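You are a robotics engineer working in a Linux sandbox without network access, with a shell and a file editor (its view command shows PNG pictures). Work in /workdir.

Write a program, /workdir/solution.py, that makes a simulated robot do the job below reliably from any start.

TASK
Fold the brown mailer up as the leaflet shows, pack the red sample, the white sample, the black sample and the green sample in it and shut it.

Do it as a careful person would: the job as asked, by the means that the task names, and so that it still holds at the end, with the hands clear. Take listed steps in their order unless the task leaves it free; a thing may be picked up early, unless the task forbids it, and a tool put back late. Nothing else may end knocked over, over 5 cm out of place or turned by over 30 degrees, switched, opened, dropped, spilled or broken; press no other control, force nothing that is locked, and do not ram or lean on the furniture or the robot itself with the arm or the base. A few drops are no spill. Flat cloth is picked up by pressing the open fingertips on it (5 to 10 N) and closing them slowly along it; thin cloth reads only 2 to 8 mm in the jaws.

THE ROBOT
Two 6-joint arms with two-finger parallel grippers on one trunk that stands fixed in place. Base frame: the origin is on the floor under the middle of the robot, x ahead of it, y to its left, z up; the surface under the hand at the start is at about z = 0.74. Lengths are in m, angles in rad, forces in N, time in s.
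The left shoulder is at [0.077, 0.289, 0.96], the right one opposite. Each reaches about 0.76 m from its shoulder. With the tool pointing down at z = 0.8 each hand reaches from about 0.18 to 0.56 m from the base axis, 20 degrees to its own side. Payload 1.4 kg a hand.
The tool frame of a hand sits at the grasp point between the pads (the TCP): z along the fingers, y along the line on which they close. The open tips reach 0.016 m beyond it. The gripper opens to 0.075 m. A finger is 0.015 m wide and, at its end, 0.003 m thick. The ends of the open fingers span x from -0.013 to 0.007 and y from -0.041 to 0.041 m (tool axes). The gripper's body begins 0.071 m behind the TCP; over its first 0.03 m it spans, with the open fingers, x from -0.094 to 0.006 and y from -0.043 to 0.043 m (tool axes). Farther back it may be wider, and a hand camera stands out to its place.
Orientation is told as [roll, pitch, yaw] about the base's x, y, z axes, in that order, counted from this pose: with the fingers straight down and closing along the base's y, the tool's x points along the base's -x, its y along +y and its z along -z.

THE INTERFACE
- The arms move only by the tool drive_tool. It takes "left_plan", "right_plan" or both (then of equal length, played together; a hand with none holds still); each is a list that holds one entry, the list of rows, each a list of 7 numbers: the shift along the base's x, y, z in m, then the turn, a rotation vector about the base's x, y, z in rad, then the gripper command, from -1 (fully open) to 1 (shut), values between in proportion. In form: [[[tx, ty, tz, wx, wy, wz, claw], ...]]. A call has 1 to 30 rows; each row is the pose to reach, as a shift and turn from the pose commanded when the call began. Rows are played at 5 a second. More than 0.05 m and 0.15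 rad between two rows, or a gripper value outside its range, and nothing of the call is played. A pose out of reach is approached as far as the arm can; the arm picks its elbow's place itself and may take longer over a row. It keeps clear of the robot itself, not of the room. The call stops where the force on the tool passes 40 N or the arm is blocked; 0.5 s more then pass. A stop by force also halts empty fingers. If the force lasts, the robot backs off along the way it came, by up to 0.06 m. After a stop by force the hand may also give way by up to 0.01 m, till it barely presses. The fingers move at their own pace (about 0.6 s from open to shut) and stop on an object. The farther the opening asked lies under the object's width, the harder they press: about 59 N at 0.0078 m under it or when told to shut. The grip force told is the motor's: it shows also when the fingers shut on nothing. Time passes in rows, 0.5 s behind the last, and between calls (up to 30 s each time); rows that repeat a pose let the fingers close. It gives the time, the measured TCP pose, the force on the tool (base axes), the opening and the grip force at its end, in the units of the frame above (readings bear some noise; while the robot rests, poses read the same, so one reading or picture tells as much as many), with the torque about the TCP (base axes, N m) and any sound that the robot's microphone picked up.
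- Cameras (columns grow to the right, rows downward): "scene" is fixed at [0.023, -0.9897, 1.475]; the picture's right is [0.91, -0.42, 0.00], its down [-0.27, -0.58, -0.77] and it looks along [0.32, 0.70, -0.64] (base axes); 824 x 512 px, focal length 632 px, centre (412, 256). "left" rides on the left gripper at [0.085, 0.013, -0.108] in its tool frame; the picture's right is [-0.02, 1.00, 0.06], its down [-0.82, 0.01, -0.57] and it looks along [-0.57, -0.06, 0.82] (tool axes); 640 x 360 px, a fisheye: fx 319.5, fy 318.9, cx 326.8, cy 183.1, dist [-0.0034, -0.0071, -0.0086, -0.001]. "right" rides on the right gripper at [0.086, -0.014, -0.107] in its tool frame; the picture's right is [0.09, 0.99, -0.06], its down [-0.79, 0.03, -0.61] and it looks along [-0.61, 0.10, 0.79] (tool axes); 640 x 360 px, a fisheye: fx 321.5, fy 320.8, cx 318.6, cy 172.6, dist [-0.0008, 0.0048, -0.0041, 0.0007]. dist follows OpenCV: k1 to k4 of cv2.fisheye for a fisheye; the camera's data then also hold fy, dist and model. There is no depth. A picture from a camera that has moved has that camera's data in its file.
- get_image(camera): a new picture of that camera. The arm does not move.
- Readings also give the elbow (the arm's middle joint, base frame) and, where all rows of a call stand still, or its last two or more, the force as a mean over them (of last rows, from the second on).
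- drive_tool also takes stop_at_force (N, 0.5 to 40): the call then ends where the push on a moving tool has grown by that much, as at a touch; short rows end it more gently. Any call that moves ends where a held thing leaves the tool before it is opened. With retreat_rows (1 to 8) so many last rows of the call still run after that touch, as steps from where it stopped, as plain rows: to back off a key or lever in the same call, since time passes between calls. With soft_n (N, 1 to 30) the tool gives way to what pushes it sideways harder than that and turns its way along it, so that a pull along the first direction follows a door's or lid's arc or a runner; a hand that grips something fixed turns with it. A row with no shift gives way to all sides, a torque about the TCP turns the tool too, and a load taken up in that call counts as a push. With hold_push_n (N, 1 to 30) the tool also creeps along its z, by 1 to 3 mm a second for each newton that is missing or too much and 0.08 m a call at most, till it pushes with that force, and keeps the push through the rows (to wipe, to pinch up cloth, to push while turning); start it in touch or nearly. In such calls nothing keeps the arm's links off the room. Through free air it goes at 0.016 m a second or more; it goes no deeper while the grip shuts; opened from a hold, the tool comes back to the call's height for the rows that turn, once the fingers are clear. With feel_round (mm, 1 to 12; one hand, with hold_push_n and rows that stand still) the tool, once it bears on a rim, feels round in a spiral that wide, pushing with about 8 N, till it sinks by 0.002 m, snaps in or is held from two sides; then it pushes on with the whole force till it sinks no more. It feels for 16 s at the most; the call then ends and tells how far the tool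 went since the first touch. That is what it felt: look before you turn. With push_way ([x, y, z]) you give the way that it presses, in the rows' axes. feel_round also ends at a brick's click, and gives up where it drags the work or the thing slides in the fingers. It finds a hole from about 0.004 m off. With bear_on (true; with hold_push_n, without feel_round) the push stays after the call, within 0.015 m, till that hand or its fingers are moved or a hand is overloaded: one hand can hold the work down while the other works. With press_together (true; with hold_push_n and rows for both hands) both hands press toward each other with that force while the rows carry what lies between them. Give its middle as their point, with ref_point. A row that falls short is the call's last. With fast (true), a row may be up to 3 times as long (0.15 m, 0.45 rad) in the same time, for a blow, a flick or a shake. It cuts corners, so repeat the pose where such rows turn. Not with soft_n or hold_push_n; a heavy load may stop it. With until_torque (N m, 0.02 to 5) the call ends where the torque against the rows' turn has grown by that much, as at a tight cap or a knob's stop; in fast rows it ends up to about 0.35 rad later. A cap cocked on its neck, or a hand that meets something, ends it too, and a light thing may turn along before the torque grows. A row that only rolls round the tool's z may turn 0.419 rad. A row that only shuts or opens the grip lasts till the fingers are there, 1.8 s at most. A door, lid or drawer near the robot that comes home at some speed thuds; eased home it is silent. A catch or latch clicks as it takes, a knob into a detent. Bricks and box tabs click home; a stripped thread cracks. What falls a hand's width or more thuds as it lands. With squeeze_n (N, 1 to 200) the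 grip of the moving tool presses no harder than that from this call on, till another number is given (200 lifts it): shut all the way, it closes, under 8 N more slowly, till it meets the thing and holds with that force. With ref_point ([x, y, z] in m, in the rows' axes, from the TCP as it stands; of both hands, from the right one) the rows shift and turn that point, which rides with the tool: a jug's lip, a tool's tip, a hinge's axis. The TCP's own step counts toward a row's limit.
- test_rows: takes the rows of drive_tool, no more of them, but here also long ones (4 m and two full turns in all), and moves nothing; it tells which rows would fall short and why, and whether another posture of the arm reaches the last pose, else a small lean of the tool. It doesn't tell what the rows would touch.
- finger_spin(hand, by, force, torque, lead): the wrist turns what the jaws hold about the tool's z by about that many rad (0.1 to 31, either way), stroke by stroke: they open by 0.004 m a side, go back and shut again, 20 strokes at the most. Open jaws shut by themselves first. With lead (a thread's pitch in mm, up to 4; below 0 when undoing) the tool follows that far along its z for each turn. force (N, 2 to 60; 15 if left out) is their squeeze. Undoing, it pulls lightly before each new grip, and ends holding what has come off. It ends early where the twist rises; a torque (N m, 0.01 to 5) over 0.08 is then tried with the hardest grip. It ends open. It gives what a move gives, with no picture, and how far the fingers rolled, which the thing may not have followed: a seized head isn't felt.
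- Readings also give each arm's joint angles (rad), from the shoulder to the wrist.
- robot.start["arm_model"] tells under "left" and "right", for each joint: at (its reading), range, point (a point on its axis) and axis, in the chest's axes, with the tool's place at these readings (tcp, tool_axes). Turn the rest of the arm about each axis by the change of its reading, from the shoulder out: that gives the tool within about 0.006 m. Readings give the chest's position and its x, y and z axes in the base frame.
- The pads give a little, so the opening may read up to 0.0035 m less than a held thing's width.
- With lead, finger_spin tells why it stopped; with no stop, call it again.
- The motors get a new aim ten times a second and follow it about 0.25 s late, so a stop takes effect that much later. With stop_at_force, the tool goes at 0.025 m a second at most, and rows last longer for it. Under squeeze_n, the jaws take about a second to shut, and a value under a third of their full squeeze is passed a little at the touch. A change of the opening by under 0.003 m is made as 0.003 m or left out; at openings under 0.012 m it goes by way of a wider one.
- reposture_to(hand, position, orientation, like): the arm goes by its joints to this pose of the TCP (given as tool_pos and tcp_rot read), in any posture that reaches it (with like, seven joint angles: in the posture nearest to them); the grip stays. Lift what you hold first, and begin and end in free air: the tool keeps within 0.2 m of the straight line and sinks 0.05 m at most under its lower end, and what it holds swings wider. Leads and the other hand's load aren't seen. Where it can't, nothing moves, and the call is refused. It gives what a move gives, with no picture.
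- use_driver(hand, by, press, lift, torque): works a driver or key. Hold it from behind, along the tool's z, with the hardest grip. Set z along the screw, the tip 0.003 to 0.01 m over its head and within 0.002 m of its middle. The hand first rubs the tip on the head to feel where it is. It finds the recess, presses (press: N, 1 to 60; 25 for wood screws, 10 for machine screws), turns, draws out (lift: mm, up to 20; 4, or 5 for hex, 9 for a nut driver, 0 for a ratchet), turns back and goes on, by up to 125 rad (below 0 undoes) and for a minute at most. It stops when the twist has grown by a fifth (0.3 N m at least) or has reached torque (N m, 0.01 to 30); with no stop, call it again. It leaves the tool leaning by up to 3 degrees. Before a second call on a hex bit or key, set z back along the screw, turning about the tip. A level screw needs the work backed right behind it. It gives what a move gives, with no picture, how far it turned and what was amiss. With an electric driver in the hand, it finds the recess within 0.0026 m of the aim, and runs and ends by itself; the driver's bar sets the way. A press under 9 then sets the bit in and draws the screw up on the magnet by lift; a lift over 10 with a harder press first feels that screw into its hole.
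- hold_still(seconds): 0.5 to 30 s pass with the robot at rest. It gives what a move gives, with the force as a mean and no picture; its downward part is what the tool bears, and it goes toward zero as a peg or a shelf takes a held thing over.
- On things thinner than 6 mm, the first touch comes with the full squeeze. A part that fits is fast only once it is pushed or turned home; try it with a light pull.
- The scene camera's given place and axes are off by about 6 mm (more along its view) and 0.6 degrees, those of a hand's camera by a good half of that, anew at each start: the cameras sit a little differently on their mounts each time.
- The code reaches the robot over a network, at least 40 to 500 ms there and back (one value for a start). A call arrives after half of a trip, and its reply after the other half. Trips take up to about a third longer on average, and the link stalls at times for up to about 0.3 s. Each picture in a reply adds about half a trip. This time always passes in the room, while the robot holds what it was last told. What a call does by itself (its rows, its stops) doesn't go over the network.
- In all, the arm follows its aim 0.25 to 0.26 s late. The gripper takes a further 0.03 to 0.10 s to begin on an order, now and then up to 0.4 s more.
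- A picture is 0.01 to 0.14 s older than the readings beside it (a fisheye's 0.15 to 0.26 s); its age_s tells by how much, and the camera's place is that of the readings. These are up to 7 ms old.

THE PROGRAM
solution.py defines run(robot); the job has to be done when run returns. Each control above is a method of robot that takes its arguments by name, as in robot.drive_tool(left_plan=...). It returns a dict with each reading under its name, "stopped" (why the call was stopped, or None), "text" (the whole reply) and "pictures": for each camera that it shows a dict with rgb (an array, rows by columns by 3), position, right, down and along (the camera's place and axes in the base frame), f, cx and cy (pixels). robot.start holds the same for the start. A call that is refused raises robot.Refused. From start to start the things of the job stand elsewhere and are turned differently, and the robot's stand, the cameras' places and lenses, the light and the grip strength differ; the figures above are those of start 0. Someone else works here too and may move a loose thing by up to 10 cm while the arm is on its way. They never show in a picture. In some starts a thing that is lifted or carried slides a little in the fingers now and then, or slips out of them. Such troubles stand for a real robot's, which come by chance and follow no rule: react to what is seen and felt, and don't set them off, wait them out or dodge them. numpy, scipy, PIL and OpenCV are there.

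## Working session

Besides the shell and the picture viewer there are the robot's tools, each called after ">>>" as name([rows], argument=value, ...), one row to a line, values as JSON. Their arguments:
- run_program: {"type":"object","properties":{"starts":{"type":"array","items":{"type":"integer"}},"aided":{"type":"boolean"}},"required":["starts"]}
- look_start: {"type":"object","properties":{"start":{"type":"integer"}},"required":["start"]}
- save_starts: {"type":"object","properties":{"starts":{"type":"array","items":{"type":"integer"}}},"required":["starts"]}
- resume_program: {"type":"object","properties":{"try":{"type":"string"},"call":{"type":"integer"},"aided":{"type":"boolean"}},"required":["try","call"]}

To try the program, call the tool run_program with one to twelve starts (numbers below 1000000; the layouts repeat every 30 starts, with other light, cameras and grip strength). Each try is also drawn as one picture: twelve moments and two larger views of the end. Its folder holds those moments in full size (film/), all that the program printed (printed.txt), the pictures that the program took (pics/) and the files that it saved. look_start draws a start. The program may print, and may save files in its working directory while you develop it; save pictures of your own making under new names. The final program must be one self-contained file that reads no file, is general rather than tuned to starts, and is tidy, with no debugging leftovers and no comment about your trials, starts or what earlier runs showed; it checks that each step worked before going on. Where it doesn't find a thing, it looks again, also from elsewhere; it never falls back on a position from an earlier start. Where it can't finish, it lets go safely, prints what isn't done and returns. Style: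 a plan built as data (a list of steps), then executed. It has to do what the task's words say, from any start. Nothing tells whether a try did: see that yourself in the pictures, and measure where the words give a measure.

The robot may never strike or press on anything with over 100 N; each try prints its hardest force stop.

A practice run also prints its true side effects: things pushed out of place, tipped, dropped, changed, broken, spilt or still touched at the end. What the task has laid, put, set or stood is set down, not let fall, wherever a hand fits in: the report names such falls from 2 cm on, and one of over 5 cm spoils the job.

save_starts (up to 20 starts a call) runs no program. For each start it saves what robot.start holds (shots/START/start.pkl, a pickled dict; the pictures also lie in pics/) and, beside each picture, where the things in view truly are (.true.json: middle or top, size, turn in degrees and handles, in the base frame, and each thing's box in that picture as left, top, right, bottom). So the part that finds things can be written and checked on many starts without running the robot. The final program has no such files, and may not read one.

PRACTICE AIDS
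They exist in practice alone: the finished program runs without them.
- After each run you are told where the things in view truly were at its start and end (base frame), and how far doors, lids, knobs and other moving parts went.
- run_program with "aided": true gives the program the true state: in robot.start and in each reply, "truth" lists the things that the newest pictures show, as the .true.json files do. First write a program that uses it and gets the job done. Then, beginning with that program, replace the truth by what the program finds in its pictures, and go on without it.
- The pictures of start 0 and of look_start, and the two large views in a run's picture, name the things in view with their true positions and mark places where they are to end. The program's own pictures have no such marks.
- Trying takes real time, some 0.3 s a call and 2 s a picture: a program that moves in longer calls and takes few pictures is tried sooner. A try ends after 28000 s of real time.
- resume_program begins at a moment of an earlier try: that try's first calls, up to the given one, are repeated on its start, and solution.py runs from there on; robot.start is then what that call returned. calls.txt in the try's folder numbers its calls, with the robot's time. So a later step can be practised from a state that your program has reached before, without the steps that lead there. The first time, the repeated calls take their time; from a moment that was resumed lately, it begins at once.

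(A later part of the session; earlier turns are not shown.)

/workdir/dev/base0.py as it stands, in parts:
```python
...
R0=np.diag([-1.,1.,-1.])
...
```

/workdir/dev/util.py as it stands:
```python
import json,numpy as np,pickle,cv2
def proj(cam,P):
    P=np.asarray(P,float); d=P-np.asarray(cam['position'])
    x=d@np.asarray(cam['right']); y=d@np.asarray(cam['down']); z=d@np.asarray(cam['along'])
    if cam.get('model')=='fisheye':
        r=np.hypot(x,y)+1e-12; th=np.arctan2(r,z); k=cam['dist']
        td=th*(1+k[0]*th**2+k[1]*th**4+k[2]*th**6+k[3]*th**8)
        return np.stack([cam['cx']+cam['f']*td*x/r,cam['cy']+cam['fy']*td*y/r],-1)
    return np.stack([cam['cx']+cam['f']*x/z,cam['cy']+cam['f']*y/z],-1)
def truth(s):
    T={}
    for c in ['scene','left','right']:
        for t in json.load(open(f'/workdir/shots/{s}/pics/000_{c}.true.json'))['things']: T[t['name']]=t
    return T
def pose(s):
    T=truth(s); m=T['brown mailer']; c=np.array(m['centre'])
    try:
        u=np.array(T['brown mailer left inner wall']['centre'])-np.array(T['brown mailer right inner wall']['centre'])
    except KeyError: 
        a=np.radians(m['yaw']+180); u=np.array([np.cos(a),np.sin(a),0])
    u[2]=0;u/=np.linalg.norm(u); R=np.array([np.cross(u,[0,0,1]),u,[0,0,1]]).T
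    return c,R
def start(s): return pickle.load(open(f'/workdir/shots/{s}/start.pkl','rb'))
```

>>> run_program(starts=[8], aided=true)

```text
start 8: the program ran to its end; ended at 93 s after 69 calls; force stops 0; side effects: none; picture: runs/003_start8/film.png
truly, at the start (base frame, m): brown mailer middle [0.391, -0.007, 0.748], turned -92.0 degrees; red sample middle [0.28, 0.346, 0.756], turned 0.0 degrees; brown mailer inside top [0.395, -0.007, 0.75], turned -92.0 degrees; white sample middle [0.41, -0.377, 0.756], turned -148.0 degrees; black sample middle [0.283, -0.264, 0.756], turned 177.0 degrees; green sample middle [0.507, 0.285, 0.756], turned -67.0 degrees; brown mailer left front ear middle [0.302, 0.125, 0.748], turned to -0.0 degrees (shut 90.0, open 0.0); brown mailer right front ear middle [0.293, -0.132, 0.748], turned to -0.0 degrees (shut 90.0, open 0.0); brown mailer right outer wall middle [0.387, -0.142, 0.748], turned to 0.0 degrees (shut 90.0, open 0.0); brown mailer right wall top middle [0.386, -0.176, 0.748], turned to 0.0 degrees (shut 90.0, open 0.0); brown mailer left outer wall middle [0.396, 0.128, 0.748], turned to 0.0 degrees (shut 90.0, open 0.0); brown mailer left wall top middle [0.397, 0.163, 0.748], turned to 0.0 degrees (shut 90.0, open 0.0); brown mailer right inner wall middle [0.385, -0.211, 0.748], turned to 0.0 degrees (shut 90.0, open 0.0); brown mailer left inner wall middle [0.398, 0.197, 0.748], turned to 0.0 degrees (shut 90.0, open 0.0); brown mailer front wall middle [0.296, -0.003, 0.748], turned to 0.0 degrees (shut 90.0, open 0.0); brown mailer right back ear middle [0.481, -0.138, 0.748], turned to 0.0 degrees (shut 90.0, open 0.0)
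truly, at the end (base frame, m): brown mailer middle [0.391, -0.007, 0.748], turned -92.0 degrees; brown mailer inside top [0.395, -0.007, 0.75], turned -92.0 degrees; white sample middle [0.41, -0.377, 0.756], turned -148.0 degrees; black sample middle [0.283, -0.264, 0.756], turned 177.0 degrees; green sample middle [0.507, 0.285, 0.756], turned -67.0 degrees; brown mailer left front ear middle [0.302, 0.125, 0.748], turned to -0.0 degrees (shut 90.0, open 0.0); brown mailer left inner wall middle [0.398, 0.197, 0.748], turned to 0.0 degrees (shut 90.0, open 0.0); brown mailer left wall top middle [0.397, 0.163, 0.748], turned to 0.0 degrees (shut 90.0, open 0.0); brown mailer left outer wall middle [0.396, 0.128, 0.748], turned to 0.0 degrees (shut 90.0, open 0.0); glue bottle middle [0.235, -0.505, 0.834], turned 45.0 degrees; brown mailer front wall middle [0.296, -0.003, 0.748], turned to 0.0 degrees (shut 90.0, open 0.0); brown mailer left back ear middle [0.49, 0.119, 0.748], turned to 0.0 degrees (shut 90.0, open 0.0); brown mailer right front ear middle [0.293, -0.132, 0.748], turned to -0.0 degrees (shut 90.0, open 0.0); brown mailer back wall middle [0.487, -0.01, 0.748], turned to -0.0 degrees (shut 90.0, open 0.0); brown mailer left lid wing middle [0.586, 0.102, 0.748], turned to 0.0 degrees (shut 90.0, open 0.0); brown mailer right outer wall middle [0.387, -0.142, 0.748], turned to 0.0 degrees (shut 90.0, open 0.0)
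truly, parts that move: brown mailer left front ear turns from 90 (shut) to 0 (open) degrees: -0 at the start, -0 to -0 on the way, -0 at the end; brown mailer right front ear turns from 90 (shut) to 0 (open) degrees: -0 at the start, -0 to -0 on the way, -0 at the end; brown mailer right outer wall turns from 90 (shut) to 0 (open) degrees: 0 at the start, 0 to 0 on the way, 0 at the end; brown mailer right wall top turns from 90 (shut) to 0 (open) degrees: 0 at the start, 0 to 0 on the way, 0 at the end; brown mailer left outer wall turns from 90 (shut) to 0 (open) degrees: 0 at the start, 0 to 0 on the way, 0 at the end; brown mailer left wall top turns from 90 (shut) to 0 (open) degrees: 0 at the start, 0 to 0 on the way, 0 at the end; brown mailer right inner wall turns from 90 (shut) to 0 (open) degrees: 0 at the start, 0 to 0 on the way, 0 at the end; brown mailer left inner wall turns from 90 (shut) to 0 (open) degrees: 0 at the start, 0 to 0 on the way, 0 at the end
2, 0.101], 'yaw': -92.0}, {'name': 'white sample', 'centre': [0.41, -0.377, 0.756], 'size': [0.062, 0.042, 0.018], 'yaw': -148.0, 'tilt': 0, 'foot_top_z': [0.747, 0.765]}, {'name': 'black sample', 'centre': [0.283, -0.264, 0.756], 'size': [0.062, 0.042, 0.018], 'yaw': 177.0, 'tilt': 0, 'foot_top_z': [0.747, 0.765]}, {'name': 'green sample', 'centre': [0.507, 0.285, 0.756], 'size': [0.062, 0.042, 0.018], 'yaw': -67.0, 'tilt': 0, 'foot_top_z': [0.747, 0.765]}, {'name': 'brown mailer left front ear', 'centre': [0.302, 0.125, 0.748], 'handles': [[0.306, 0.148, 0.748]], 'moves': 'turns', 'axis': [1.0, -0.03, 0.0], 'pivot': [0.299, 0.096, 0.748], 'now': -0.0, 'shut_open': [90.0, 0.0]}, {'name': 'brown mailer left inner wall', 'centre': [0.398, 0.197, 0.748], 'handles': [[0.399, 0.221, 0.748]], 'moves': 'turns',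 'axis': [1.0, -0.03, 0.0], 'pivot': [0.397, 0.166, 0.748], 'now': 0.0, 'shut_open': [90.0, 0.0]}, {'name': 'brown mailer left wall top', 'centre': [0.397, 0.163, 0.748], 'moves': 'turns', 'axis': [1.0, -0.03, 0.0], 'pivot': [0.397, 0.16, 0.748], 'now': 0.0, 'shut_open': [90.0, 0.0]}, {'name': 'brown mailer left outer wall', 'centre': [0.396, 0.128, 0.748], 'moves': 'turns', 'axis': [1.0, -0.03, 0.0], 'pivot': [0.395, 0.097, 0.748], 'now': 0.0, 'shut_open': [90.0, 0.0]}, {'name': 'glue bottle', 'centre': [0.235, -0.505, 0.834], 'size': [0.066, 0.042, 0.175], 'yaw': 45.0, 'tilt': 0, 'foot_top_z': [0.747, 0.922]}, {'name': 'brown mailer front wall', 'centre': [0.296, -0.003, 0.748], 'moves': 'turns', 'axis': [0.03, 1.0, 0.0], 'pivot': [0.327, -0.004, 0.748], 'now': 0.0, 'shut_open': [90.0, 0.0]}, {'name': 'brown mailer left back ear', 'centre': [0.49, 0.119, 0.748], 'handles': [[0.487, 0.142, 0.748]], 'moves': 'turns', 'axis': [1.0, -0.03, 0.0], 'pivot': [0.491, 0.09, 0.748], 'now': 0.0, 'shut_open': [90.0, 0.0]}, {'name': 'brown mailer right front ear', 'centre': [0.293, -0.132, 0.748], 'handles': [[0.296, -0.155, 0.748]], 'moves': 'turns', 'axis': [-1.0, 0.03, 0.0], 'pivot': [0.292, -0.103, 0.748], 'now': -0.0, 'shut_open': [90.0, 0.0]}, {'name': 'brown mailer back wall', 'centre': [0.487, -0.01, 0.748], 'moves': 'turns', 'axis': [-0.03, -1.0, 0.0], 'pivot': [0.455, -0.009, 0.748], 'now': -0.0, 'shut_open': [90.0, 0.0]}, {'name': 'brown mailer left lid wing', 'centre': [0.586, 0.102, 0.748], 'handles': [[0.6, 0.124, 0.748]], 'moves': 'turns', 'axis': [1.0, -0.03, 0.0], 'pivot': [0.582, 0.079, 0.748], 'now': 0.0, 'shut_open': [90.0, 0.0]}], 'pictures': {}}
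```

```bash
cd /workdir; ls runs/003_start8 runs/003_start8/film; ls runs/003_start8/pics | head -5; head -70 runs/003_start8/printed.txt | cut -c1-400; tail -1 runs/003_start8/printed.txt | cut -c1-700; head -5 runs/003_start8/calls.txt | cut -c1-300
```

```text
runs/003_start8:
calls.txt
film
film.png
log.pkl
pics
printed.txt
solution.py

runs/003_start8/film:
00_0s.png
01_3s.png
02_16s.png
03_23s.png
04_30s.png
05_43s.png
06_51s.png
07_66s.png
08_72s.png
09_79s.png
10_93s.png
11_93s.png
000_left.json
000_left.png
000_right.json
000_right.png
000_scene.json
['brown mailer', 'red sample', 'brown mailer inside', 'white sample', 'black sample', 'green sample', 'brown mailer left front ear', 'brown mailer right front ear', 'brown mailer right outer wall', 'brown mailer right wall top', 'brown mailer left outer wall', 'brown mailer left wall top', 'brown mailer right inner wall', 'brown mailer left inner wall', 'brown mailer front wall', 'brown mailer rig
time_s: 2.6
left_tool_pos: [0.2795, 0.4212, 0.9812]
left_tcp_rot: [0.01, 0.007, 0.002]
left_ft_force: [-2.6, -1.7, -1.0]
left_moment: [0.05, 0.0, 0.05]
left_opening: 0.075
left_grip_force: 0.1
left_joint angles: [-0.424, 0.07, 0.0, 1.751, 1.323, 1.583, -0.422]
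left_elbow: [0.095, 0.316, 1.2231]
right_tool_pos: [0.2793, -0.3604, 1.0177]
right_tcp_rot: [-0.007, -0.002, -0.002]
right_ft_force: [0.9, 0.0, 0.5]
right_moment: [-0.02, -0.01, -0.02]
right_opening: 0.075
right_grip_force: 0.0
right_joint angles: [-0.222, -0.002, 0.0, 1.679, 1.461, 1.578, -0.22]
right_elbow: [0.0789, -0.3041, 1.224]
left joints allow a turn about the tool's z of: [1.571, -2.618]
right joints allow a turn about the tool's z of: [2.443, -1.92]
chest position: [-0.0, -0.0, 0.9599]
chest axes: [[1.0, 0.0, 0.0], [0.0, 1.0, 0.0], [0.0, 0.0, 1.0]]
dict_keys(['stopped', 'text', 'time_s', 'left_tool_pos', 'left_tcp_rot', 'left_ft_force', 'left_moment', 'left_opening', 'left_grip_force', 'left_joint angles', 'left_elbow', 'right_tool_pos', 'right_tcp_rot', 'right_ft_force', 'right_moment', 'right_opening', 'right_grip_force', 'right_joint angles', 'right_elbow', "left joints allow a turn about the tool's z of", "right joints allow a turn about
taken
dict_keys(['stopped', 'text', 'taken', 'truth', 'pictures'])
0 left t5.9 pos [359.8 106.2 881.9] err [-2.2  1.2  1.1] rot [-0.3  0.4 -0.1] F [ 0.4 -0.4  0.3] op 0.0
["left joints allow a turn about the tool's z of: [2.269, -1.92]"]
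1 left t8.1 pos [396.9  68.  846.2] err [-12.6  11.   18.2] rot [ -4.9 -16.4  -3.9] F [ 1.4 -0.5  0.2] op 75.0
['left hand out of reach, approached as far as the arm can: row 7 (row 7: joint 4 at its end (1 is at the shoulder); short by 0.006 m and 0.07 rad)', "left joints allow a turn about the tool's z of: [2.269, -1.745]"]
2 left t9.6 pos [409.7  53.3 845.8] err [-15.2  13.9  10.7] rot [ -3.4 -16.2   0.3] F [ 1.4 -0.3  0.7] op 75.0
["left joints allow a turn about the tool's z of: [2.269, -1.745]"]
3 left t12.5 pos [396.3  61.7 920.9] err [ -9.9  12.3 -13.5] rot [-17.4   3.   21.3] F [ 1.4 -1.7  1.3] op 75.0
['left hand out of reach, approached as far as the arm can: row 11 (row 11: joint 4 at its end (1 is at the shoulder); short by 0.005 m and 0.052 rad)', "left joints allow a turn about the tool's z of: [1.222, 0.0]"]
4 left t16.3 pos [372.5  50.  877.1] err [-11.7  13.6 -14.4] rot [ -6.4 -19.6  17.5] F [-2.2  2.   0.2] op 0.0
["left joints allow a turn about the tool's z of: [2.793, -1.396]"]
5 left t18.6 pos [408.4  22.1 861.9] err [-20.1  19.   -0.3] rot [-12.4 -13.6  34.9] F [-1.5  0.9 -0.1] op 75.0
['left hand out of reach, approached as far as the arm can: row 8 (row 8: joint 4 at its end (1 is at the shoulder); short by 0.008 m and 0.122 rad)', "left joints allow a turn about the tool's z of: [1.92, -2.269]"]
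6 left t21.0 pos [373.3  56.6 840.5] err [-22.6  21.3  -9.2] rot [ -9.  -19.6  32.1] F [ 1.2 -0.3  1. ] op 75.0
["left joints allow a turn about the tool's z of: [2.793, -1.396]"]
7 left t23.1 pos [349.   16.2 849.6] err [-22.   21.2  -6.4] rot [  2.4 -28.8  25.8] F [-0.4  0.7 -0.9] op 75.0
["left joints allow a turn about the tool's z of: [3.665, -0.524]"]
8 left t25.9 pos [347.5   2.6 840.5] err [-22.2  22.7  -8.6] rot [-26.3 -15.8  23.3] F [ 0.7  0.  -0.3] op 0.0
["left joints allow a turn about the tool's z of: [2.443, -1.745]"]
9 left t27.8 pos [436.7  50.7 846.6] err [-23.8  21.6  -5.9] rot [-11.4 -13.8  34.3] F [-0.7  0.  -0.1] op 75.0
["left joints allow a turn about the tool's z of: [2.618, -1.571]"]
10 left t29.7 pos [409.8  -7.6 883.1] err [-17.4  29.6  -5.2] rot [-10.9 -32.5  21.7] F [ 2.5 -2.5  0.6] op 75.0
['left hand out of reach, approached as far as the arm can: row 6 (row 6: joint 4 at its end (1 is at the shoulder); short by 0.011 m and 0.087 rad)', "left joints allow a turn about the tool's z of: [0.0, -1.222]"]
11 left t32.3 pos [396.6  22.3 897.7] err [-17.6  31.6 -15.2] rot [ 11.9 -30.5  22.7] F [ 0.8 -0.9 -0.1] op 75.0
["left joints allow a turn about the tool's z of: [0.524, -0.175]"]
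12 left t36.0 pos [385.3  26.7 906.3] err [-20.4  31.6 -11.2] rot [-16.4 -21.3  30.2] F [-1.8  1.9 -0.9] op 0.0
["left joints allow a turn about the tool's z of: [0.0, -1.92]"]
13 left t37.5 pos [385.4  26.9 905.8] err [-138.6  -42.7    3. ] rot [ 11.2 -37.8 -49.1] F [-2.8  1.3 -0.9] op 74.8
['left hand out of reach, approached as far as the arm can: row 1 (row 1: joint 4 at its end (1 is at the shoulder); short by 0.012 m and 0.122 rad)', "left joints allow a turn about the tool's z of: [2.269, -1.92]"]
14 left t40.0 pos [290.4   3.7 869.6] err [-138.5  -41.6    3.3] rot [ 36.4  -9.5 -49.8] F [ 0.   1.5 -0.5] op 74.8
["left joints allow a turn about the tool's z of: [1.745, -1.396]"]
15 left t42.8 pos [313.6   1.9 843.4] err [-139.2  -43.4    0.5] rot [ -4.3 -45.3 -42.9] F [-0.6  0.1 -0.6] op 74.8
["left joints allow a turn about the tool's z of: [1.571, -2.618]"]
0 right t47.1 pos [ 359.2 -217.5  973.4] err [-117.2 -202.8   62.7] rot [ 12.  -12.7  -6.5] F [-4.6 -1.5 -2. ] op 0.0
['right hand out of reach, approached as far as the arm can: row 6 (row 6: joint 4 at its end (1 is at the shoulder); short by 0.008 m and 0.017 rad)', "right joints allow a turn about the tool's z of: [1.92, -2.269]"]
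1 right t51.1 pos [ 270.9 -209.1  916.8] err [-116.7 -203.3   61.6] rot [  8.6  11.3 -11.1] F [ 0.8 -2.  -1.2] op 75.0
["right joints allow a turn about the tool's z of: [3.316, -0.873]"]
2 right t55.8 pos [ 235.8 -192.3  970.6] err [-115.5 -203.    63.1] rot [  9.2 -15.   -1.4] F [0.9 1.1 1.1] op 75.0
["right joints allow a turn about the tool's z of: [1.047, -3.316]"]
3 right t58.5 pos [ 312.4 -152.4  935.8] err [-116.9 -204.7   63. ] rot [15.3 -6.1 -7.6] F [-1.4  0.4  0.1] op 75.0
["right joints allow a turn about the tool's z of: [2.094, -2.094]"]
4 right t60.3 pos [ 301.7 -196.3  906.6] err [-116.4 -203.2   61.7] rot [ 14.2  -2.  -10.2] F [-0.8 -0.1  0.4] op 0.0
["right joints allow a turn about the tool's z of: [2.443, -1.745]"]
5 right t62.6 pos [ 279.7 -263.3  967. ] err [-115.3 -202.1   61.6] rot [ 10.3 -13.1  -6.6] F [0.6 0.3 0.2] op 74.8
["right joints allow a turn about the tool's z of: [1.92, -2.443]"]
6 right t65.6 pos [ 342.  -296.6  939.9] err [-132.7 -194.9   68.5] rot [  7.    6.7 -25.3] F [-0.7  0.1 -1.9] op 74.8
{'stopped': None, 'text': 'left hand would fall short: row 1 (row 1: the arm is stretched; short by 0.045 m and 0.0 rad; no clear posture reaches the last pose from here; it does with the tool turned by [-0.14, -0.489, -0.122] rad about the base axes)', 'left hand would fall short': 'row 1 (row 1: the arm is stretched; short by 0.045 m and 0.0 rad; no clear posture reaches the last pose from here; it does with the tool turned by [-0.14, -0.489, -0.122] rad about the base axes)', 'truth': [{'name': 'brown mailer', 'centre': [0.391, -0.007, 0.748], 'size': [0.206, 0.128, 0.003], 'yaw': -92.0, 'tilt': 0, 'foot_top_z': [0.747, 0.75]}, {'name': 'red sample', 'centre': [0.28, 0.346, 0.756], 'size'
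1 2.6 s drive_tool
2 2.7 s get_image
3 5.9 s drive_tool
4 6.0 s get_image
5 8.1 s drive_tool
```

```bash
cd /workdir; cat > dev/kin.py <<'E'
import numpy as np
from scipy.spatial.transform import Rotation as Rot
SIDE={'left':1,'right':-1}
L1,L2,A2,L3,L4,OFFX=0.264,0.2522,0.2402,0.074,0.1667,0.044
LIM=np.array([[-2.5,2.5],[-1.536,2.059],[0.035,3.054],[-1.536,1.536],[-1.536,1.536],[-2.059,2.059]])
def Rx(a): c,s=np.cos(a),np.sin(a); return np.array([[1,0,0],[0,c,-s],[0,s,c]])
def Ry(a): c,s=np.cos(a),np.sin(a); return np.array([[c,0,s],[0,1,0],[-s,0,c]])
def Rz(a): c,s=np.cos(a),np.sin(a); return np.array([[c,-s,0],[s,c,0],[0,0,1]])
def fk(h,q,full=False):
    b=np.array([0.06,0.3*SIDE[h],0.96]); A=Rz(q[0]); y=A[:,1]
    s=b+A[:,0]*0.02; e=s+A@Ry(q[1])[:,2]*L1; w=e+A@Ry(q[1]+q[2]-A2)[:,2]*L2
    B=A@Ry(q[1]+q[2]+q[3]); c=w+B[:,2]*L3; R=B@Rx(q[4])@Rz(q[5]); p=c+R@np.array([OFFX,0,L4])
    if full: return p,R,np.array([b,s,e,w,c,c]),np.array([[0,0,1.],y,y,y,B[:,0],R[:,2]])
    return p,R
def jac(h,q):
    p,R,P,Ax=fk(h,q,True); return np.vstack([np.cross(Ax,p-P).T,Ax.T])
def ik(h,p,R):
    c=np.asarray(p)-R@np.array([OFFX,0,L4])-np.array([0.06,0.3*SIDE[h],0.96])
    q0=np.arctan2(c[1],c[0]); M=Rz(-q0)@R; z=M[:,2]
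    q4=-np.arcsin(np.clip(z[1],-1,1)); phi=np.arctan2(z[0],z[2])%(2*np.pi); q5=np.arctan2(M[1,0],M[1,1])
    r=np.hypot(c[0],c[1])-0.02-L3*np.sin(phi); zz=c[2]-L3*np.cos(phi); d=np.hypot(r,zz)
    g=np.arccos(np.clip((d*d-L1*L1-L2*L2)/(2*L1*L2),-1,1))
    q1=np.arctan2(r,zz)-np.arctan2(L2*np.sin(g),L1+L2*np.cos(g))
    q=np.array([q0,q1,g+A2,phi-q1-g-A2,q4,q5])
    return q,min((q-LIM[:,0]).min(),(LIM[:,1]-q).min(),(L1+L2-d)*8)
E
cat > dev/flat.py <<'E'
import numpy as np,cv2
from scipy.ndimage import map_coordinates
from scipy.spatial.transform import Rotation as Rot
from scipy.optimize import least_squares
from util import proj
HALF=[(-126.4,10),(-126.4,100),(-124.5,100),(-121.5,133),(-110,160),(-68,160),(-64.5,160),(-64.5,166),(-60.5,166),(-58.5,233),(-45,233),(-45,236),(-22,236),(-22,233),(22,233),(22,236),(45,236),(45,233),(58.5,233),(60.5,166),(64.5,166),(64.5,160),(68,160),(110,160),(121.5,133),(124.5,100),(127,100),(129,92),(140,112),(160,130),(190,146),(227,146),(246,92),(251.5,92),(251.5,88),(293,87),(303,83),(308,72)]
OUT=np.array(HALF+[(x,-y) for x,y in HALF[::-1]])/1000
def samples(step=0.005):
    P=[];N=[];I=[]
    for i in range(len(OUT)-1):
        a,b=OUT[i],OUT[i+1]; L=np.linalg.norm(b-a)
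        if L<0.012: continue
        n=max(1,int((L-0.006)/step)); t=(b-a)/L
        for u in np.linspace(0.004,L-0.004,n): P.append(a+t*u); N.append([-t[1],t[0]]); I.append(i)
    return np.c_[np.array(P),np.zeros(len(P))],np.c_[np.array(N),np.zeros(len(P))],np.array(I)
P0,N0,I0=samples()
def camR(cam): return np.array([cam['right'],cam['down'],cam['along']]).T
def moved(cam,x):
    c=dict(cam); R=Rot.from_rotvec(x[3:]).as_matrix()@camR(cam); c['position']=cam['position']+x[:3]; c['right'],c['down'],c['along']=R.T; return c
def feat(rgb):
    f=cv2.GaussianBlur(rgb.astype(np.float32),(0,0),0.8)+4
    return np.log(f[...,0]/f[...,2]),f
def fit(cam,c,R,prior=(0.02,0.1)):
    br,f=feat(cam['rgb']); x=np.zeros(6); lum=f.mean(2)
    P=c+P0@R.T; N=N0@R.T
    for rng in (40,30,20,10,5,3,3):
        cm=moved(cam,x); facing=((cm['position']-P)*N).sum(1)>0
        Q=P+np.where(facing,-.0015,.0015)[:,None]*R[:,2]
        u=proj(cm,Q); t=proj(cm,Q+np.cross(N,R[:,2])*1e-3)-u; n=np.c_[-t[:,1],t[:,0]]; n/=np.linalg.norm(n,axis=1)[:,None]
        n*=np.sign(((proj(cm,Q+N*1e-3)-u)*n).sum(1))[:,None]
        s=np.arange(-rng-5,rng+5.01,.5); U=u[:,None]+n[:,None]*s[None,:,None]
        g=lambda im: map_coordinates(im,[U[...,1],U[...,0]],order=1,cval=np.nan)
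        B=g(f[...,2]); C=g(br)
        dB=(B[:,11:-9]-B[:,9:-11]); dC=C[:,2:-18]-C[:,18:-2]
        sc=np.nan_to_num(dB*(dC>0.25)*(B[:,18:-2]>B[:,2:-18]*1.3)); k=sc.argmax(1); ar=np.arange(len(k)); ok=(sc[ar,k]>4)&(k>0)&(k<sc.shape[1]-1)
        k=np.clip(k,1,sc.shape[1]-2); a,b_,c_=dB[ar,k-1],dB[ar,k],dB[ar,k+1]
        d=s[10:-10][k]+np.nan_to_num(np.clip(.25*(a-c_)/(a-2*b_+c_-1e-6),-.5,.5)); tg=u+n*d[:,None]
        if ok.sum()<15: return None
        res=lambda x: np.r_[((proj(moved(cam,x),Q[ok])-tg[ok])*n[ok]).sum(1),x[:3]/prior[0]*rng/3,x[3:]/prior[1]]
        sol=least_squares(res,x,loss='cauchy',f_scale=rng/6,x_scale=[.001]*3+[.003]*3); x=sol.x
    r=((proj(moved(cam,x),Q)-tg)*n).sum(1); scale=((proj(cm,Q+N*1e-3)-u)*n).sum(1)
    return dict(x=x,ok=ok,r=r,mm=-r/scale,scale=scale,cam=moved(cam,x),sd=np.sqrt(np.diag(np.linalg.inv(sol.jac.T@sol.jac)))*0.5)
E
cat > tmp/cal.py <<'E'
import sys; sys.path.insert(0,'dev')
from util import *; from flat import *; from kin import *
np.set_printoptions(precision=1,suppress=True,linewidth=200)
L=pickle.load(open('runs/003_start8/log.pkl','rb')); c,R=pose(8); R0=np.diag([-1.,1,-1])
X,Y=np.meshgrid(np.arange(320,-140,-0.3333),np.arange(250,-20,-0.3333),indexing='ij')
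acc=np.zeros(X.shape+(3,)); W=np.zeros(X.shape)+1e-9; out=[]
for d in L:
    for h,cam in d['pictures'].items():
        if h=='scene': continue
        F=fit(cam,c,R)
        if F is None: continue
        p=np.array(d[h+'_tool_pos']); Rt=Rot.from_euler('xyz',d[h+'_tcp_rot']).as_matrix()@R0
        dR=Rot.from_rotvec(F['x'][3:]).as_matrix(); pt=F['cam']['position']+dR@(p-cam['position'])
        q,_=ik(h,p,Rt); qt,_=ik(h,pt,dR@Rt)
        print(h,F['ok'].sum(),'%.2f'%np.median(abs(F['r'][F['ok']])),'dp',(pt-p)*1000,'dr',np.degrees(F['x'][3:]),'tool',Rt.T@np.degrees(F['x'][3:]),'dq',np.degrees(qt-q),'q',np.degrees(q).round())
        out.append((h,p,Rt,pt,dR@Rt,F))
        if F['ok'].sum()>70:
          for sg in (1,-1):
            P=c+(np.stack([X,Y*sg,0*X+1.5],-1)/1000)@R.T; uv=proj(F['cam'],P).astype(np.float32)
            im=cv2.remap(cam['rgb'],uv[...,0],uv[...,1],cv2.INTER_CUBIC); dist=np.linalg.norm(P-cam['position'],axis=-1)
            dark=cv2.dilate(cv2.erode((im.max(2)<85).astype(np.uint8),np.ones((15,15))),np.ones((41,41)))
            w=(1-dark)*(0.25/dist)**12; acc+=im*w[...,None]; W+=w
print(np.array(d['left_joint angles'])*100,ik('left',np.array(d['left_tool_pos']),Rot.from_euler('xyz',d['left_tcp_rot']).as_matrix()@R0)[0]*100)
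print(np.array(d['right_joint angles'])*100,ik('right',np.array(d['right_tool_pos']),Rot.from_euler('xyz',d['right_tcp_rot']).as_matrix()@R0)[0]*100)
pickle.dump(out,open('tmp/cal.pkl','wb'))
im=np.ascontiguousarray((acc/W[...,None]).astype(np.uint8)[...,::-1]); cv2.imwrite('tmp/mean.png',im)
for x,y in HALF: cv2.circle(im,(int((250-y)*3),int((320-x)*3)),2,(0,0,255),-1)
cv2.imwrite('tmp/a.png',im)
E
python3 tmp/cal.py
```

```text
right 222 0.23 dp [ 3.1 -3.3  1.3] dr [-1.3 -0.4  3.7] tool [ 1.3 -0.3 -3.7] dq [ 0.3  0.8 -1.4  0.9  1.3 -3.4] q [30. 15. 93. 72. -0. 30.]
left 211 0.29 dp [ 5.3 -6.8 -7.1] dr [-1.1 -2.2 -1.4] tool [ 1.1 -2.2  1.4] dq [-0.8 -0.3  1.6 -3.8 -0.2  0.6] q [-31.  15.  92.  73.   0. -31.]
left 191 0.26 dp [  4.  -10.3   1.2] dr [-0.4 -2.3 -1.2] tool [-0.  -2.2  1.4] dq [-1.5  0.2  0.1 -2.4 -1.   0.2] q [-33.  10. 118.  28.  -2.  -8.]
left 97 0.15 dp [  3.8  -8.5 -13.7] dr [-1.5 -1.9 -1.4] tool [ 0.5 -2.1  1.7] dq [-0.8 -0.1  2.4 -4.6  0.2  0.7] q [-30.  64.  42.  89.   7. -14.]
left 112 0.28 dp [ 3.  -9.4 -8.2] dr [-0.9 -2.6 -1.4] tool [ 0.2 -2.2  2.1] dq [-1.1 -0.2  1.8 -4.2 -0.4  0.4] q [-28.  49.  67.  63.  16. -14.]
left 156 0.24 dp [ -2.9 -14.5  -8.4] dr [-1.4 -2.  -1.2] tool [-1.8 -1.5  1.5] dq [-1.8 -1.6  4.2 -5.2 -0.1 -0.6] q [-36.  48.  51.  87.   8.  46.]
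left 162 0.33 dp [ 5.2 -6.9 -6.1] dr [-0.9 -1.8 -1.6] tool [ 1.1 -1.8  1.5] dq [-0.5  0.3  0.8 -3.2 -0.2  1.1] q [-36.  34.  83.  58.  -4. -37.]
left 133 0.28 dp [  0.3 -14.9 -11.2] dr [-1.3 -2.3 -1.4] tool [-0.7 -2.3  1.8] dq [-1.6 -1.1  4.1 -5.6 -0.3 -0.2] q [-36.  66.  32.  88.  10.   7.]
left 162 0.24 dp [ 6.2 -7.2 -3.8] dr [-0.6 -2.  -1.3] tool [ 0.9 -1.8  1.4] dq [-0.6  0.7  0.  -2.6 -0.4  0.9] q [-35.  29.  99.  38.  -1. -35.]
left 154 0.32 dp [ 4.5  0.3 -4.8] dr [-1.1 -1.2 -1.4] tool [ 2.  -0.4  0.7] dq [ 0.4 -0.8  2.4 -4.  -0.1  2. ] q [-48.  35.  88.  57. -22. -83.]
left 183 0.23 dp [  3.  -11.9  -0.8] dr [-0.3 -1.7 -1. ] tool [ 0.1 -1.7  1. ] dq [-1.2  1.3 -1.2 -1.5 -1.1  0.4] q [-50.  24. 110.  21. -17. -22.]
left 140 0.23 dp [ 5.3 -5.4 -2.1] dr [-0.7 -2.6 -1.8] tool [ 1.2 -2.   2.2] dq [-0.4  0.   1.  -3.4 -0.   1.5] q [-28.  34.  93.  32.   8. -29.]
left 121 0.28 dp [ 5.4 -7.7 -6.7] dr [-1.1 -1.7 -1.1] tool [ 1.4 -1.8  0.5] dq [-0.4 -0.4  2.  -3.8 -0.3  0.7] q [-43.  62.  32.  87. -16. -47.]
left 138 0.31 dp [ 2.2  2.4 -5. ] dr [-1.4 -1.  -1.1] tool [1.9 0.6 0.3] dq [ 0.5 -2.4  5.1 -5.2  0.1  1.8] q [ -44.   45.   61.   82.  -26. -104.]
left 157 0.26 dp [  1.2 -13.6 -10.1] dr [-0.9 -2.  -1.3] tool [-0.3 -2.2  1.2] dq [-1.5  0.1  1.6 -3.8 -0.6 -0.3] q [-39.  55.  42.  87.   1. -11.]
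left 156 0.25 dp [  0.8 -13.3 -10.2] dr [-0.9 -2.1 -1.3] tool [-0.2 -2.3  1.3] dq [-1.5 -0.4  2.5 -4.3 -0.6 -0.3] q [-39.  55.  42.  88.   1. -11.]
left 180 0.18 dp [  0.8  -8.2 -13.4] dr [-1.  -0.5 -0.4] tool [ 0.5 -1.  -0.5] dq [-0.4  1.8 -0.9 -2.1 -0.1 -0. ] q [-67.  55.  62.  87. -44. -38.]
left 133 0.17 dp [ -5.5 -17.1  -3.3] dr [-0.6 -1.7 -1.5] tool [-1.2 -1.4  1.4] dq [-2.5  1.7 -0.8 -2.2 -1.5 -0.4] q [-59.  20. 118.  16. -14.  29.]
right 210 0.24 dp [ 3.1 -2.2  1.4] dr [-0.3  0.1  3.7] tool [ 0.8 -0.3 -3.7] dq [ 0.3  0.6 -1.1  0.4  0.8 -3.4] q [16. 27. 75. 87.  5. 13.]
right 178 0.30 dp [5.8 3.1 0.7] dr [-0.2  0.4  3.4] tool [ 0.4  0.6 -3.4] dq [ 0.4  0.7 -1.   0.2  0.6 -3. ] q [ 39.   9. 114.  71.   9. -60.]
right 210 0.21 dp [-0.4 -2.5  0.8] dr [-3.2 -0.2  2.8] tool [ 1.4 -0.8 -4. ] dq [ 1.5  0.9 -0.7  0.9  2.  -2.3] q [ 37. -29. 129.  59.  18.  51.]
right 154 0.18 dp [ 5.3 -1.8  1.1] dr [-0.6 -0.5  3.8] tool [ 1.  -0.1 -3.8] dq [ 0.3  0.7 -1.2  0.4  1.  -3.5] q [29. 19. 93. 72. -1.  2.]
right 211 0.22 dp [ 4.8 -1.   0. ] dr [-0.3 -1.5  3.6] tool [ 0.8  0.3 -3.8] dq [ 0.5  0.6 -1.2  0.4  0.8 -3.2] q [ 12.  13. 109.  62. -22. -17.]
right 232 0.24 dp [ 0.2 -0.8  0.5] dr [-1.1 -0.5  3.8] tool [ 0.8 -0.2 -3.9] dq [ 1.   0.1 -0.4  0.1  0.9 -2.9] q [  2.  -6. 113.  68.  -7.  12.]
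right 212 0.25 dp [5.8 1.5 1. ] dr [ 0.7 -1.6  3.5] tool [ 0.2  0.3 -3.8] dq [ 0.7  0.6 -1.4  0.6  0.2 -3.1] q [ -5.  25.  87.  87. -23. -62.]
right 110 0.17 dp [6.2 0.2 0. ] dr [ 0.7 -1.1  3.5] tool [ 0.5  0.1 -3.7] dq [ 0.5  0.8 -1.5  0.3  0.3 -3.2] q [  5.  23.  86.  88. -15. -40.]
right 213 0.20 dp [-1.1  0.1  0.8] dr [-1.5 -0.1  3.5] tool [ 0.7  0.  -3.8] dq [ 1.2 -0.  -0.4  0.4  0.9 -2.6] q [ -8. -14. 118.  64.  -8.  15.]
right 172 0.28 dp [ 3.2 -2.7  0.5] dr [-0.3 -1.   3.5] tool [ 0.8 -0.5 -3.5] dq [ 0.3  0.5 -1.2  0.4  0.8 -3.1] q [  2.  31.  90.  69. -13.  16.]
right 188 0.17 dp [5.4 1.  0.6] dr [ 0.9 -1.9  3.1] tool [-0.1  0.3 -3.8] dq [ 0.3  0.5 -1.   0.4  0.2 -3.5] q [  1.  11. 106.  84. -32. -93.]
right 197 0.18 dp [ 4.3 -3.8  0.2] dr [-1.6 -0.6  3.6] tool [ 1.   0.  -3.9] dq [ 0.1  0.6 -0.5  0.1  1.  -3.8] q [ 34. -10. 122.  58.   3.  10.]
right 250 0.22 dp [5.8 1.8 1.5] dr [ 1.  -1.4  3.5] tool [-0.1  0.3 -3.9] dq [ 0.5  0.6 -1.3  0.7  0.2 -3.4] q [ -1.  12. 103.  87. -23. -94.]
right 226 0.20 dp [ 4.9 -0.7  1.5] dr [-0.8 -0.6  3.6] tool [ 0.6  0.6 -3.6] dq [ 0.4  0.7 -0.9  0.4  0.9 -3.2] q [ 32. -10. 119.  68.  -5. -31.]
right 236 0.19 dp [ 5.5 -1.3  1.7] dr [-2.4 -1.1  3.4] tool [ 1.1  0.6 -4.1] dq [ 0.3  0.9 -0.3 -0.   1.3 -3.7] q [ 61. -35. 134.  66.  16.  -7.]
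right 171 0.20 dp [ 4.9 -0.5  0.3] dr [-0.2 -1.3  3.8] tool [ 0.6  0.1 -3.9] dq [ 0.8  0.4 -0.9  0.   0.5 -3.1] q [ -1.   5. 123.  57. -16. -22.]
[103.5 -55.    0.  255.   82.2 209.4 -18.2] [-103.7  -54.8  254.7   82.5  -52.4   17.8]
[-134.7    0.2    0.   148.   149.6  122.   -81.9] [-134.9    0.2  147.8  149.8  -35.2  -81.9]
```

View /workdir/tmp/a.png

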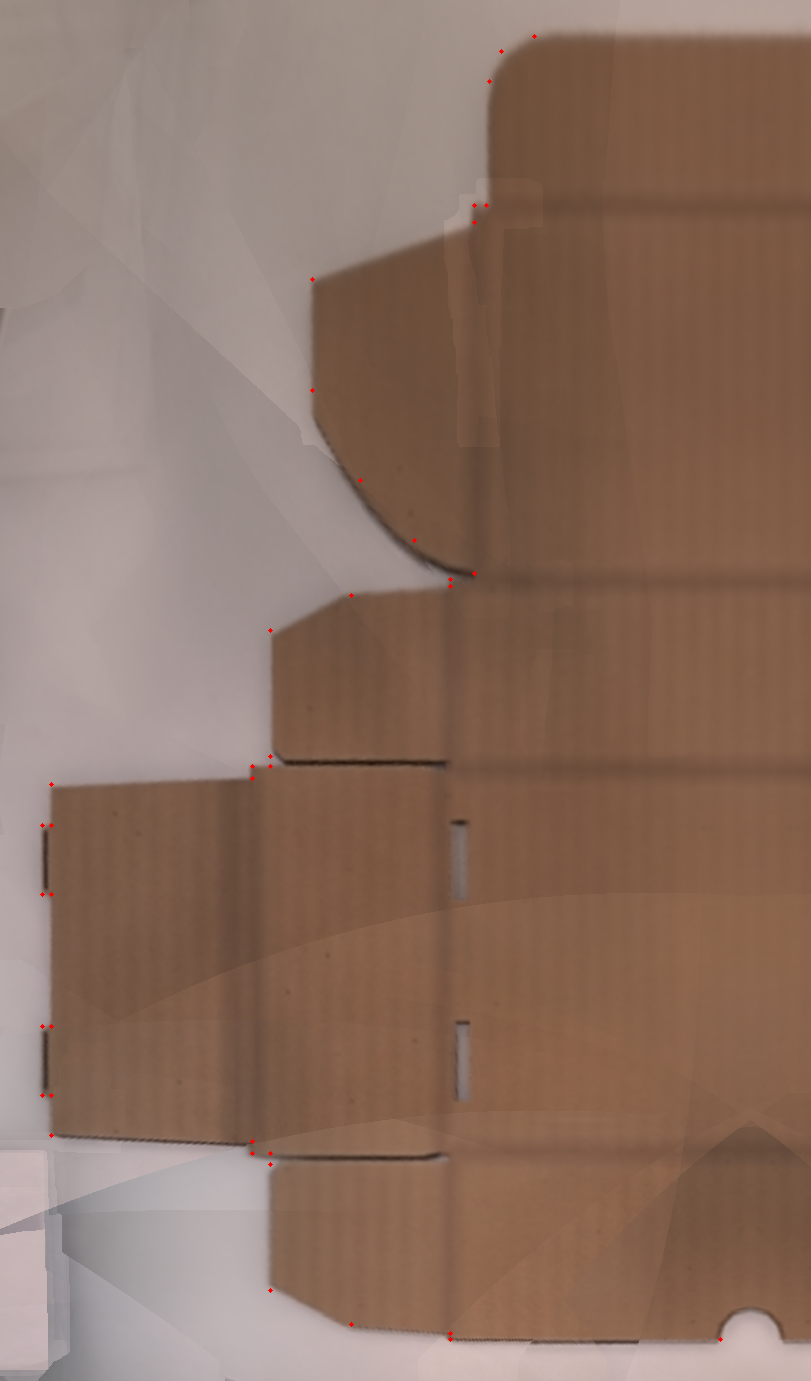

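```bash
cd /workdir; sed -i 's/(140,112),(160,130),(190,146),(227,146),(246,92)/(131,103),(138.5,114),(148,124),(163,135),(182,145.7),(226.5,145.7),(244,92)/' dev/flat.py; python3 tmp/cal.py >/dev/null; cat > tmp/cal2.py <<'E'
import sys; sys.path.insert(0,'dev')
from util import *; from flat import *; from kin import *
np.set_printoptions(precision=1,suppress=True,linewidth=200)
O=pickle.load(open('tmp/cal.pkl','rb'))
n=len(OUT)
for i in sorted(set(I0)):
    if i>=n//2: break
    r=[]
    for j in (i,n-2-i):
        m=I0==j; A=np.array([np.where(o[5]['ok'][m]&(o[5]['scale'][m]>0.7),o[5]['mm'][m],np.nan) for o in O]); A=np.nanmedian(A,0); r.append(A if j==i else A[::-1])
    r=np.nanmean(r,0); print(OUT[i]*1000,OUT[i+1]*1000,r[[0,len(r)//2,-1]])
L=pickle.load(open('runs/003_start8/log.pkl','rb'))
def grav(h,q):
    p,R,P,Ax=fk(h,q,True); ms=[(1.2,(P[1]+P[2])/2,1),(0.9,(P[2]+P[3])/2,2),(0.45,(P[3]+P[4])/2,3),(0.4,P[4],4),(0.6,P[4]+R@[0.005,0,.08],5)]
    return np.array([sum(np.cross(c-P[j],[0,0,-9.81*m])@Ax[j] for m,c,k in ms if k>=j) for j in range(6)])
for h in ('left','right'):
    D=[o for o in O if o[0]==h]
    def res(x,show=False):
        out=[]
        for _,p,Rt,pt,Rtt,F in D:
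            q,_=ik(h,p,Rt); g=grav(h,q); p2,R2=fk(h,q+x[:6]+x[12:18]*g+x[18:24]*np.tanh(g/0.03))
            cp=np.array([.085,0,-.108]); R3=R2@Rot.from_rotvec(x[9:12]).as_matrix(); p3=p2+R2@(cp+x[6:9])-R3@cp
            out.append(np.r_[(p3-pt)*1000,np.degrees(Rot.from_matrix(R3@Rtt.T).as_rotvec())*4])
        if show: print(np.sqrt(np.mean(np.array(out)**2,0)),np.abs(out).max(0))
        return np.r_[np.ravel(out),x[:6]/.04,x[6:9]/.003,x[9:12]/.006,x[12:18]/S1,x[18:24]/S2]
    for S1,S2 in ((1e-6,1e-6),(.01,1e-6),(1e-6,.01),(.01,.01)):
        x=least_squares(res,np.zeros(24)).x; print(h,np.degrees(x[:6]),x[6:9]*1000,np.degrees(x[9:12]),np.degrees(x[12:18]),np.degrees(x[18:])); res(x,True)
E
python3 tmp/cal2.py 2>/dev/null
```

```text
[-126.4   10. ] [-126.4  100. ] [-0.1 -0.  -0.2]
[-124.5  100. ] [-121.5  133. ] [0.  0.4 0.6]
[-121.5  133. ] [-110.  160.] [ 1.1 -0.3 -1. ]
[-110.  160.] [-68. 160.] [-0.1 -0.2 -0.3]
[-60.5 166. ] [-58.5 233. ] [ 0.7  0.2 -0.4]
[-58.5 233. ] [-45. 233.] [0.4 0.4 0.4]
[-45. 236.] [-22. 236.] [0.1 0.2 0.1]
[-22. 233.] [ 22. 233.] [0.4 0.2 0.2]
[ 22. 236.] [ 45. 236.] [0.2 0.2 0.2]
[ 45. 233.] [ 58.5 233. ] [0.3 0.3 0.3]
[ 58.5 233. ] [ 60.5 166. ] [-0.5  0.2  0.3]
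[ 68. 160.] [110. 160.] [-0.7 -0.5 -0.6]
[110. 160.] [121.5 133. ] [-1.2  0.1  0.9]
[121.5 133. ] [124.5 100. ] [ 0.6  0.3 -0.2]
[131. 103.] [138.5 114. ] [-0.1 -0.1 -0.1]
[138.5 114. ] [148. 124.] [0.1 0.1 0.1]
[148. 124.] [163. 135.] [-0. -0. -0.]
[163. 135.] [182.  145.7] [0.1 0.  0.1]
[182.  145.7] [226.5 145.7] [-0.2  0.  -0.1]
[226.5 145.7] [244.  92.] [-0.7  nan  nan]
[251.5  88. ] [293.  87.] [-0.7 -0.2 -0.5]
[303.  83.] [308.  72.] [nan nan nan]
[308.  72.] [308. -72.] [nan nan nan]
left [-0.9 -1.2  2.3 -2.9  0.2  0.5] [-6.4 -1.9  7.2] [-0.4 -0.3  0.1] [ 0.  0. -0. -0.  0.  0.] [ 0. -0.  0. -0.  0.  0.]
[1.8 2.2 2.3 1.7 1.2 1.2] [3.2 5.2 5.  4.2 2.2 4.2]
left [-0.9 -3.1  4.3 -2.6  0.1  0.5] [-6.6 -2.2  9.1] [-0.3 -0.3  0.1] [ 0.   0.2 -0.4  0.6  1.2  0.1] [ 0. -0.  0. -0.  0.  0.]
[1.6 2.2 1.2 1.8 1.2 1.2] [3.  5.5 3.3 4.5 2.2 3.8]
left [-0.9 -1.2  2.3 -3.   0.2  0.5] [-6.6 -2.1  6.9] [-0.3 -0.4  0.1] [ 0.  0. -0.  0.  0.  0.] [-0.  -0.1  0.1 -0.1  0.1  0.5]
[1.6 2.1 2.3 2.  1.2 1.1] [3.1 4.9 4.9 5.1 2.2 3.3]
left [-0.9 -2.8  4.3 -2.6  0.1  0.5] [-6.7 -2.2  9.1] [-0.3 -0.4  0.1] [-0.   0.2 -0.5  0.7  1.1  0. ] [ 0.  -0.2  0.3 -0.   0.   0.5]
[1.5 2.2 1.1 1.9 1.2 1. ] [2.9 5.4 3.1 4.8 2.1 3. ]
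right [ 0.3  0.5 -0.9  0.7  0.4 -3.5] [-0.9 -0.4  1.2] [ 0.4 -0.2 -0.1] [-0. -0.  0.  0. -0.  0.] [-0.  0. -0.  0. -0.  0.]
[1.3 1.6 1.1 1.2 0.5 0.7] [2.  3.8 2.9 2.8 1.3 1.8]
right [ 0.4  0.8 -3.   0.7  0.7 -3.4] [-0.8 -0.1  1.4] [ 0.1 -0.3 -0.1] [-0.  -0.   0.5  0.3 -1.   0. ] [ 0.  0. -0.  0. -0.  0.]
[0.8 1.4 0.6 0.7 0.6 0.6] [1.6 3.3 1.7 1.3 1.2 1.7]
right [ 0.3  0.4 -0.7  0.6  0.6 -3.4] [-1.1 -0.2  0.8] [ 0.2 -0.2 -0.1] [-0. -0.  0.  0. -0.  0.] [-0.   0.  -0.   0.2 -0.2  0. ]
[0.9 1.3 1.2 0.8 0.5 0.7] [1.4 3.1 2.9 1.8 1.1 1.9]
right [ 0.4  0.8 -2.7  0.6  0.8 -3.3] [-0.9 -0.2  0.7] [ 0.1 -0.3 -0.1] [-0.  -0.   0.4  0.2 -0.2  0. ] [ 0.   0.  -0.2  0.  -0.2  0.1]
[0.8 1.3 0.6 0.7 0.6 0.6] [1.6 3.1 1.7 1.6 1.2 1.9]
```

```bash
cd /workdir; cat > tmp/tips.py <<'E'
import sys; sys.path.insert(0,'dev')
from util import *; from flat import *; from kin import *
L=pickle.load(open('runs/003_start8/log.pkl','rb')); R0=np.diag([-1.,1,-1])
ims=[]
for h in ('left','right'):
    D=[d for d in L[1:] if h in d['pictures']]
    for d in (D[4],D[5]):
        cam=d['pictures'][h]; p=np.array(d[h+'_tool_pos']); Rt=Rot.from_euler('xyz',d[h+'_tcp_rot']).as_matrix()@R0
        print(Rt.T@(cam['position']-p))
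        im=cv2.resize(np.clip((cam['rgb']/255.)**.6*255,0,255).astype(np.uint8)[...,::-1],None,fx=1.5,fy=1.5,interpolation=cv2.INTER_CUBIC); o=d[h+'_opening']/2
        for sg in (1,-1):
            for x in (.006,-.003):
                u=(proj(cam,p+Rt@[x,sg*o,.016])+.5)*1.5-.5; cv2.circle(im,tuple(u.round().astype(int)),2,(0,0,255),-1)
        ims.append(im[:,80:-80])
cv2.imwrite('tmp/a.png',np.vstack([np.hstack(ims[:2]),np.hstack(ims[2:])]))
E
python3 tmp/tips.py
```

```text
[ 0.08421498  0.01043893 -0.10798475]
[ 0.08430469  0.01097098 -0.10763859]
[ 0.08543459 -0.01052464 -0.10641205]
[ 0.08511967 -0.01052927 -0.10635209]
```

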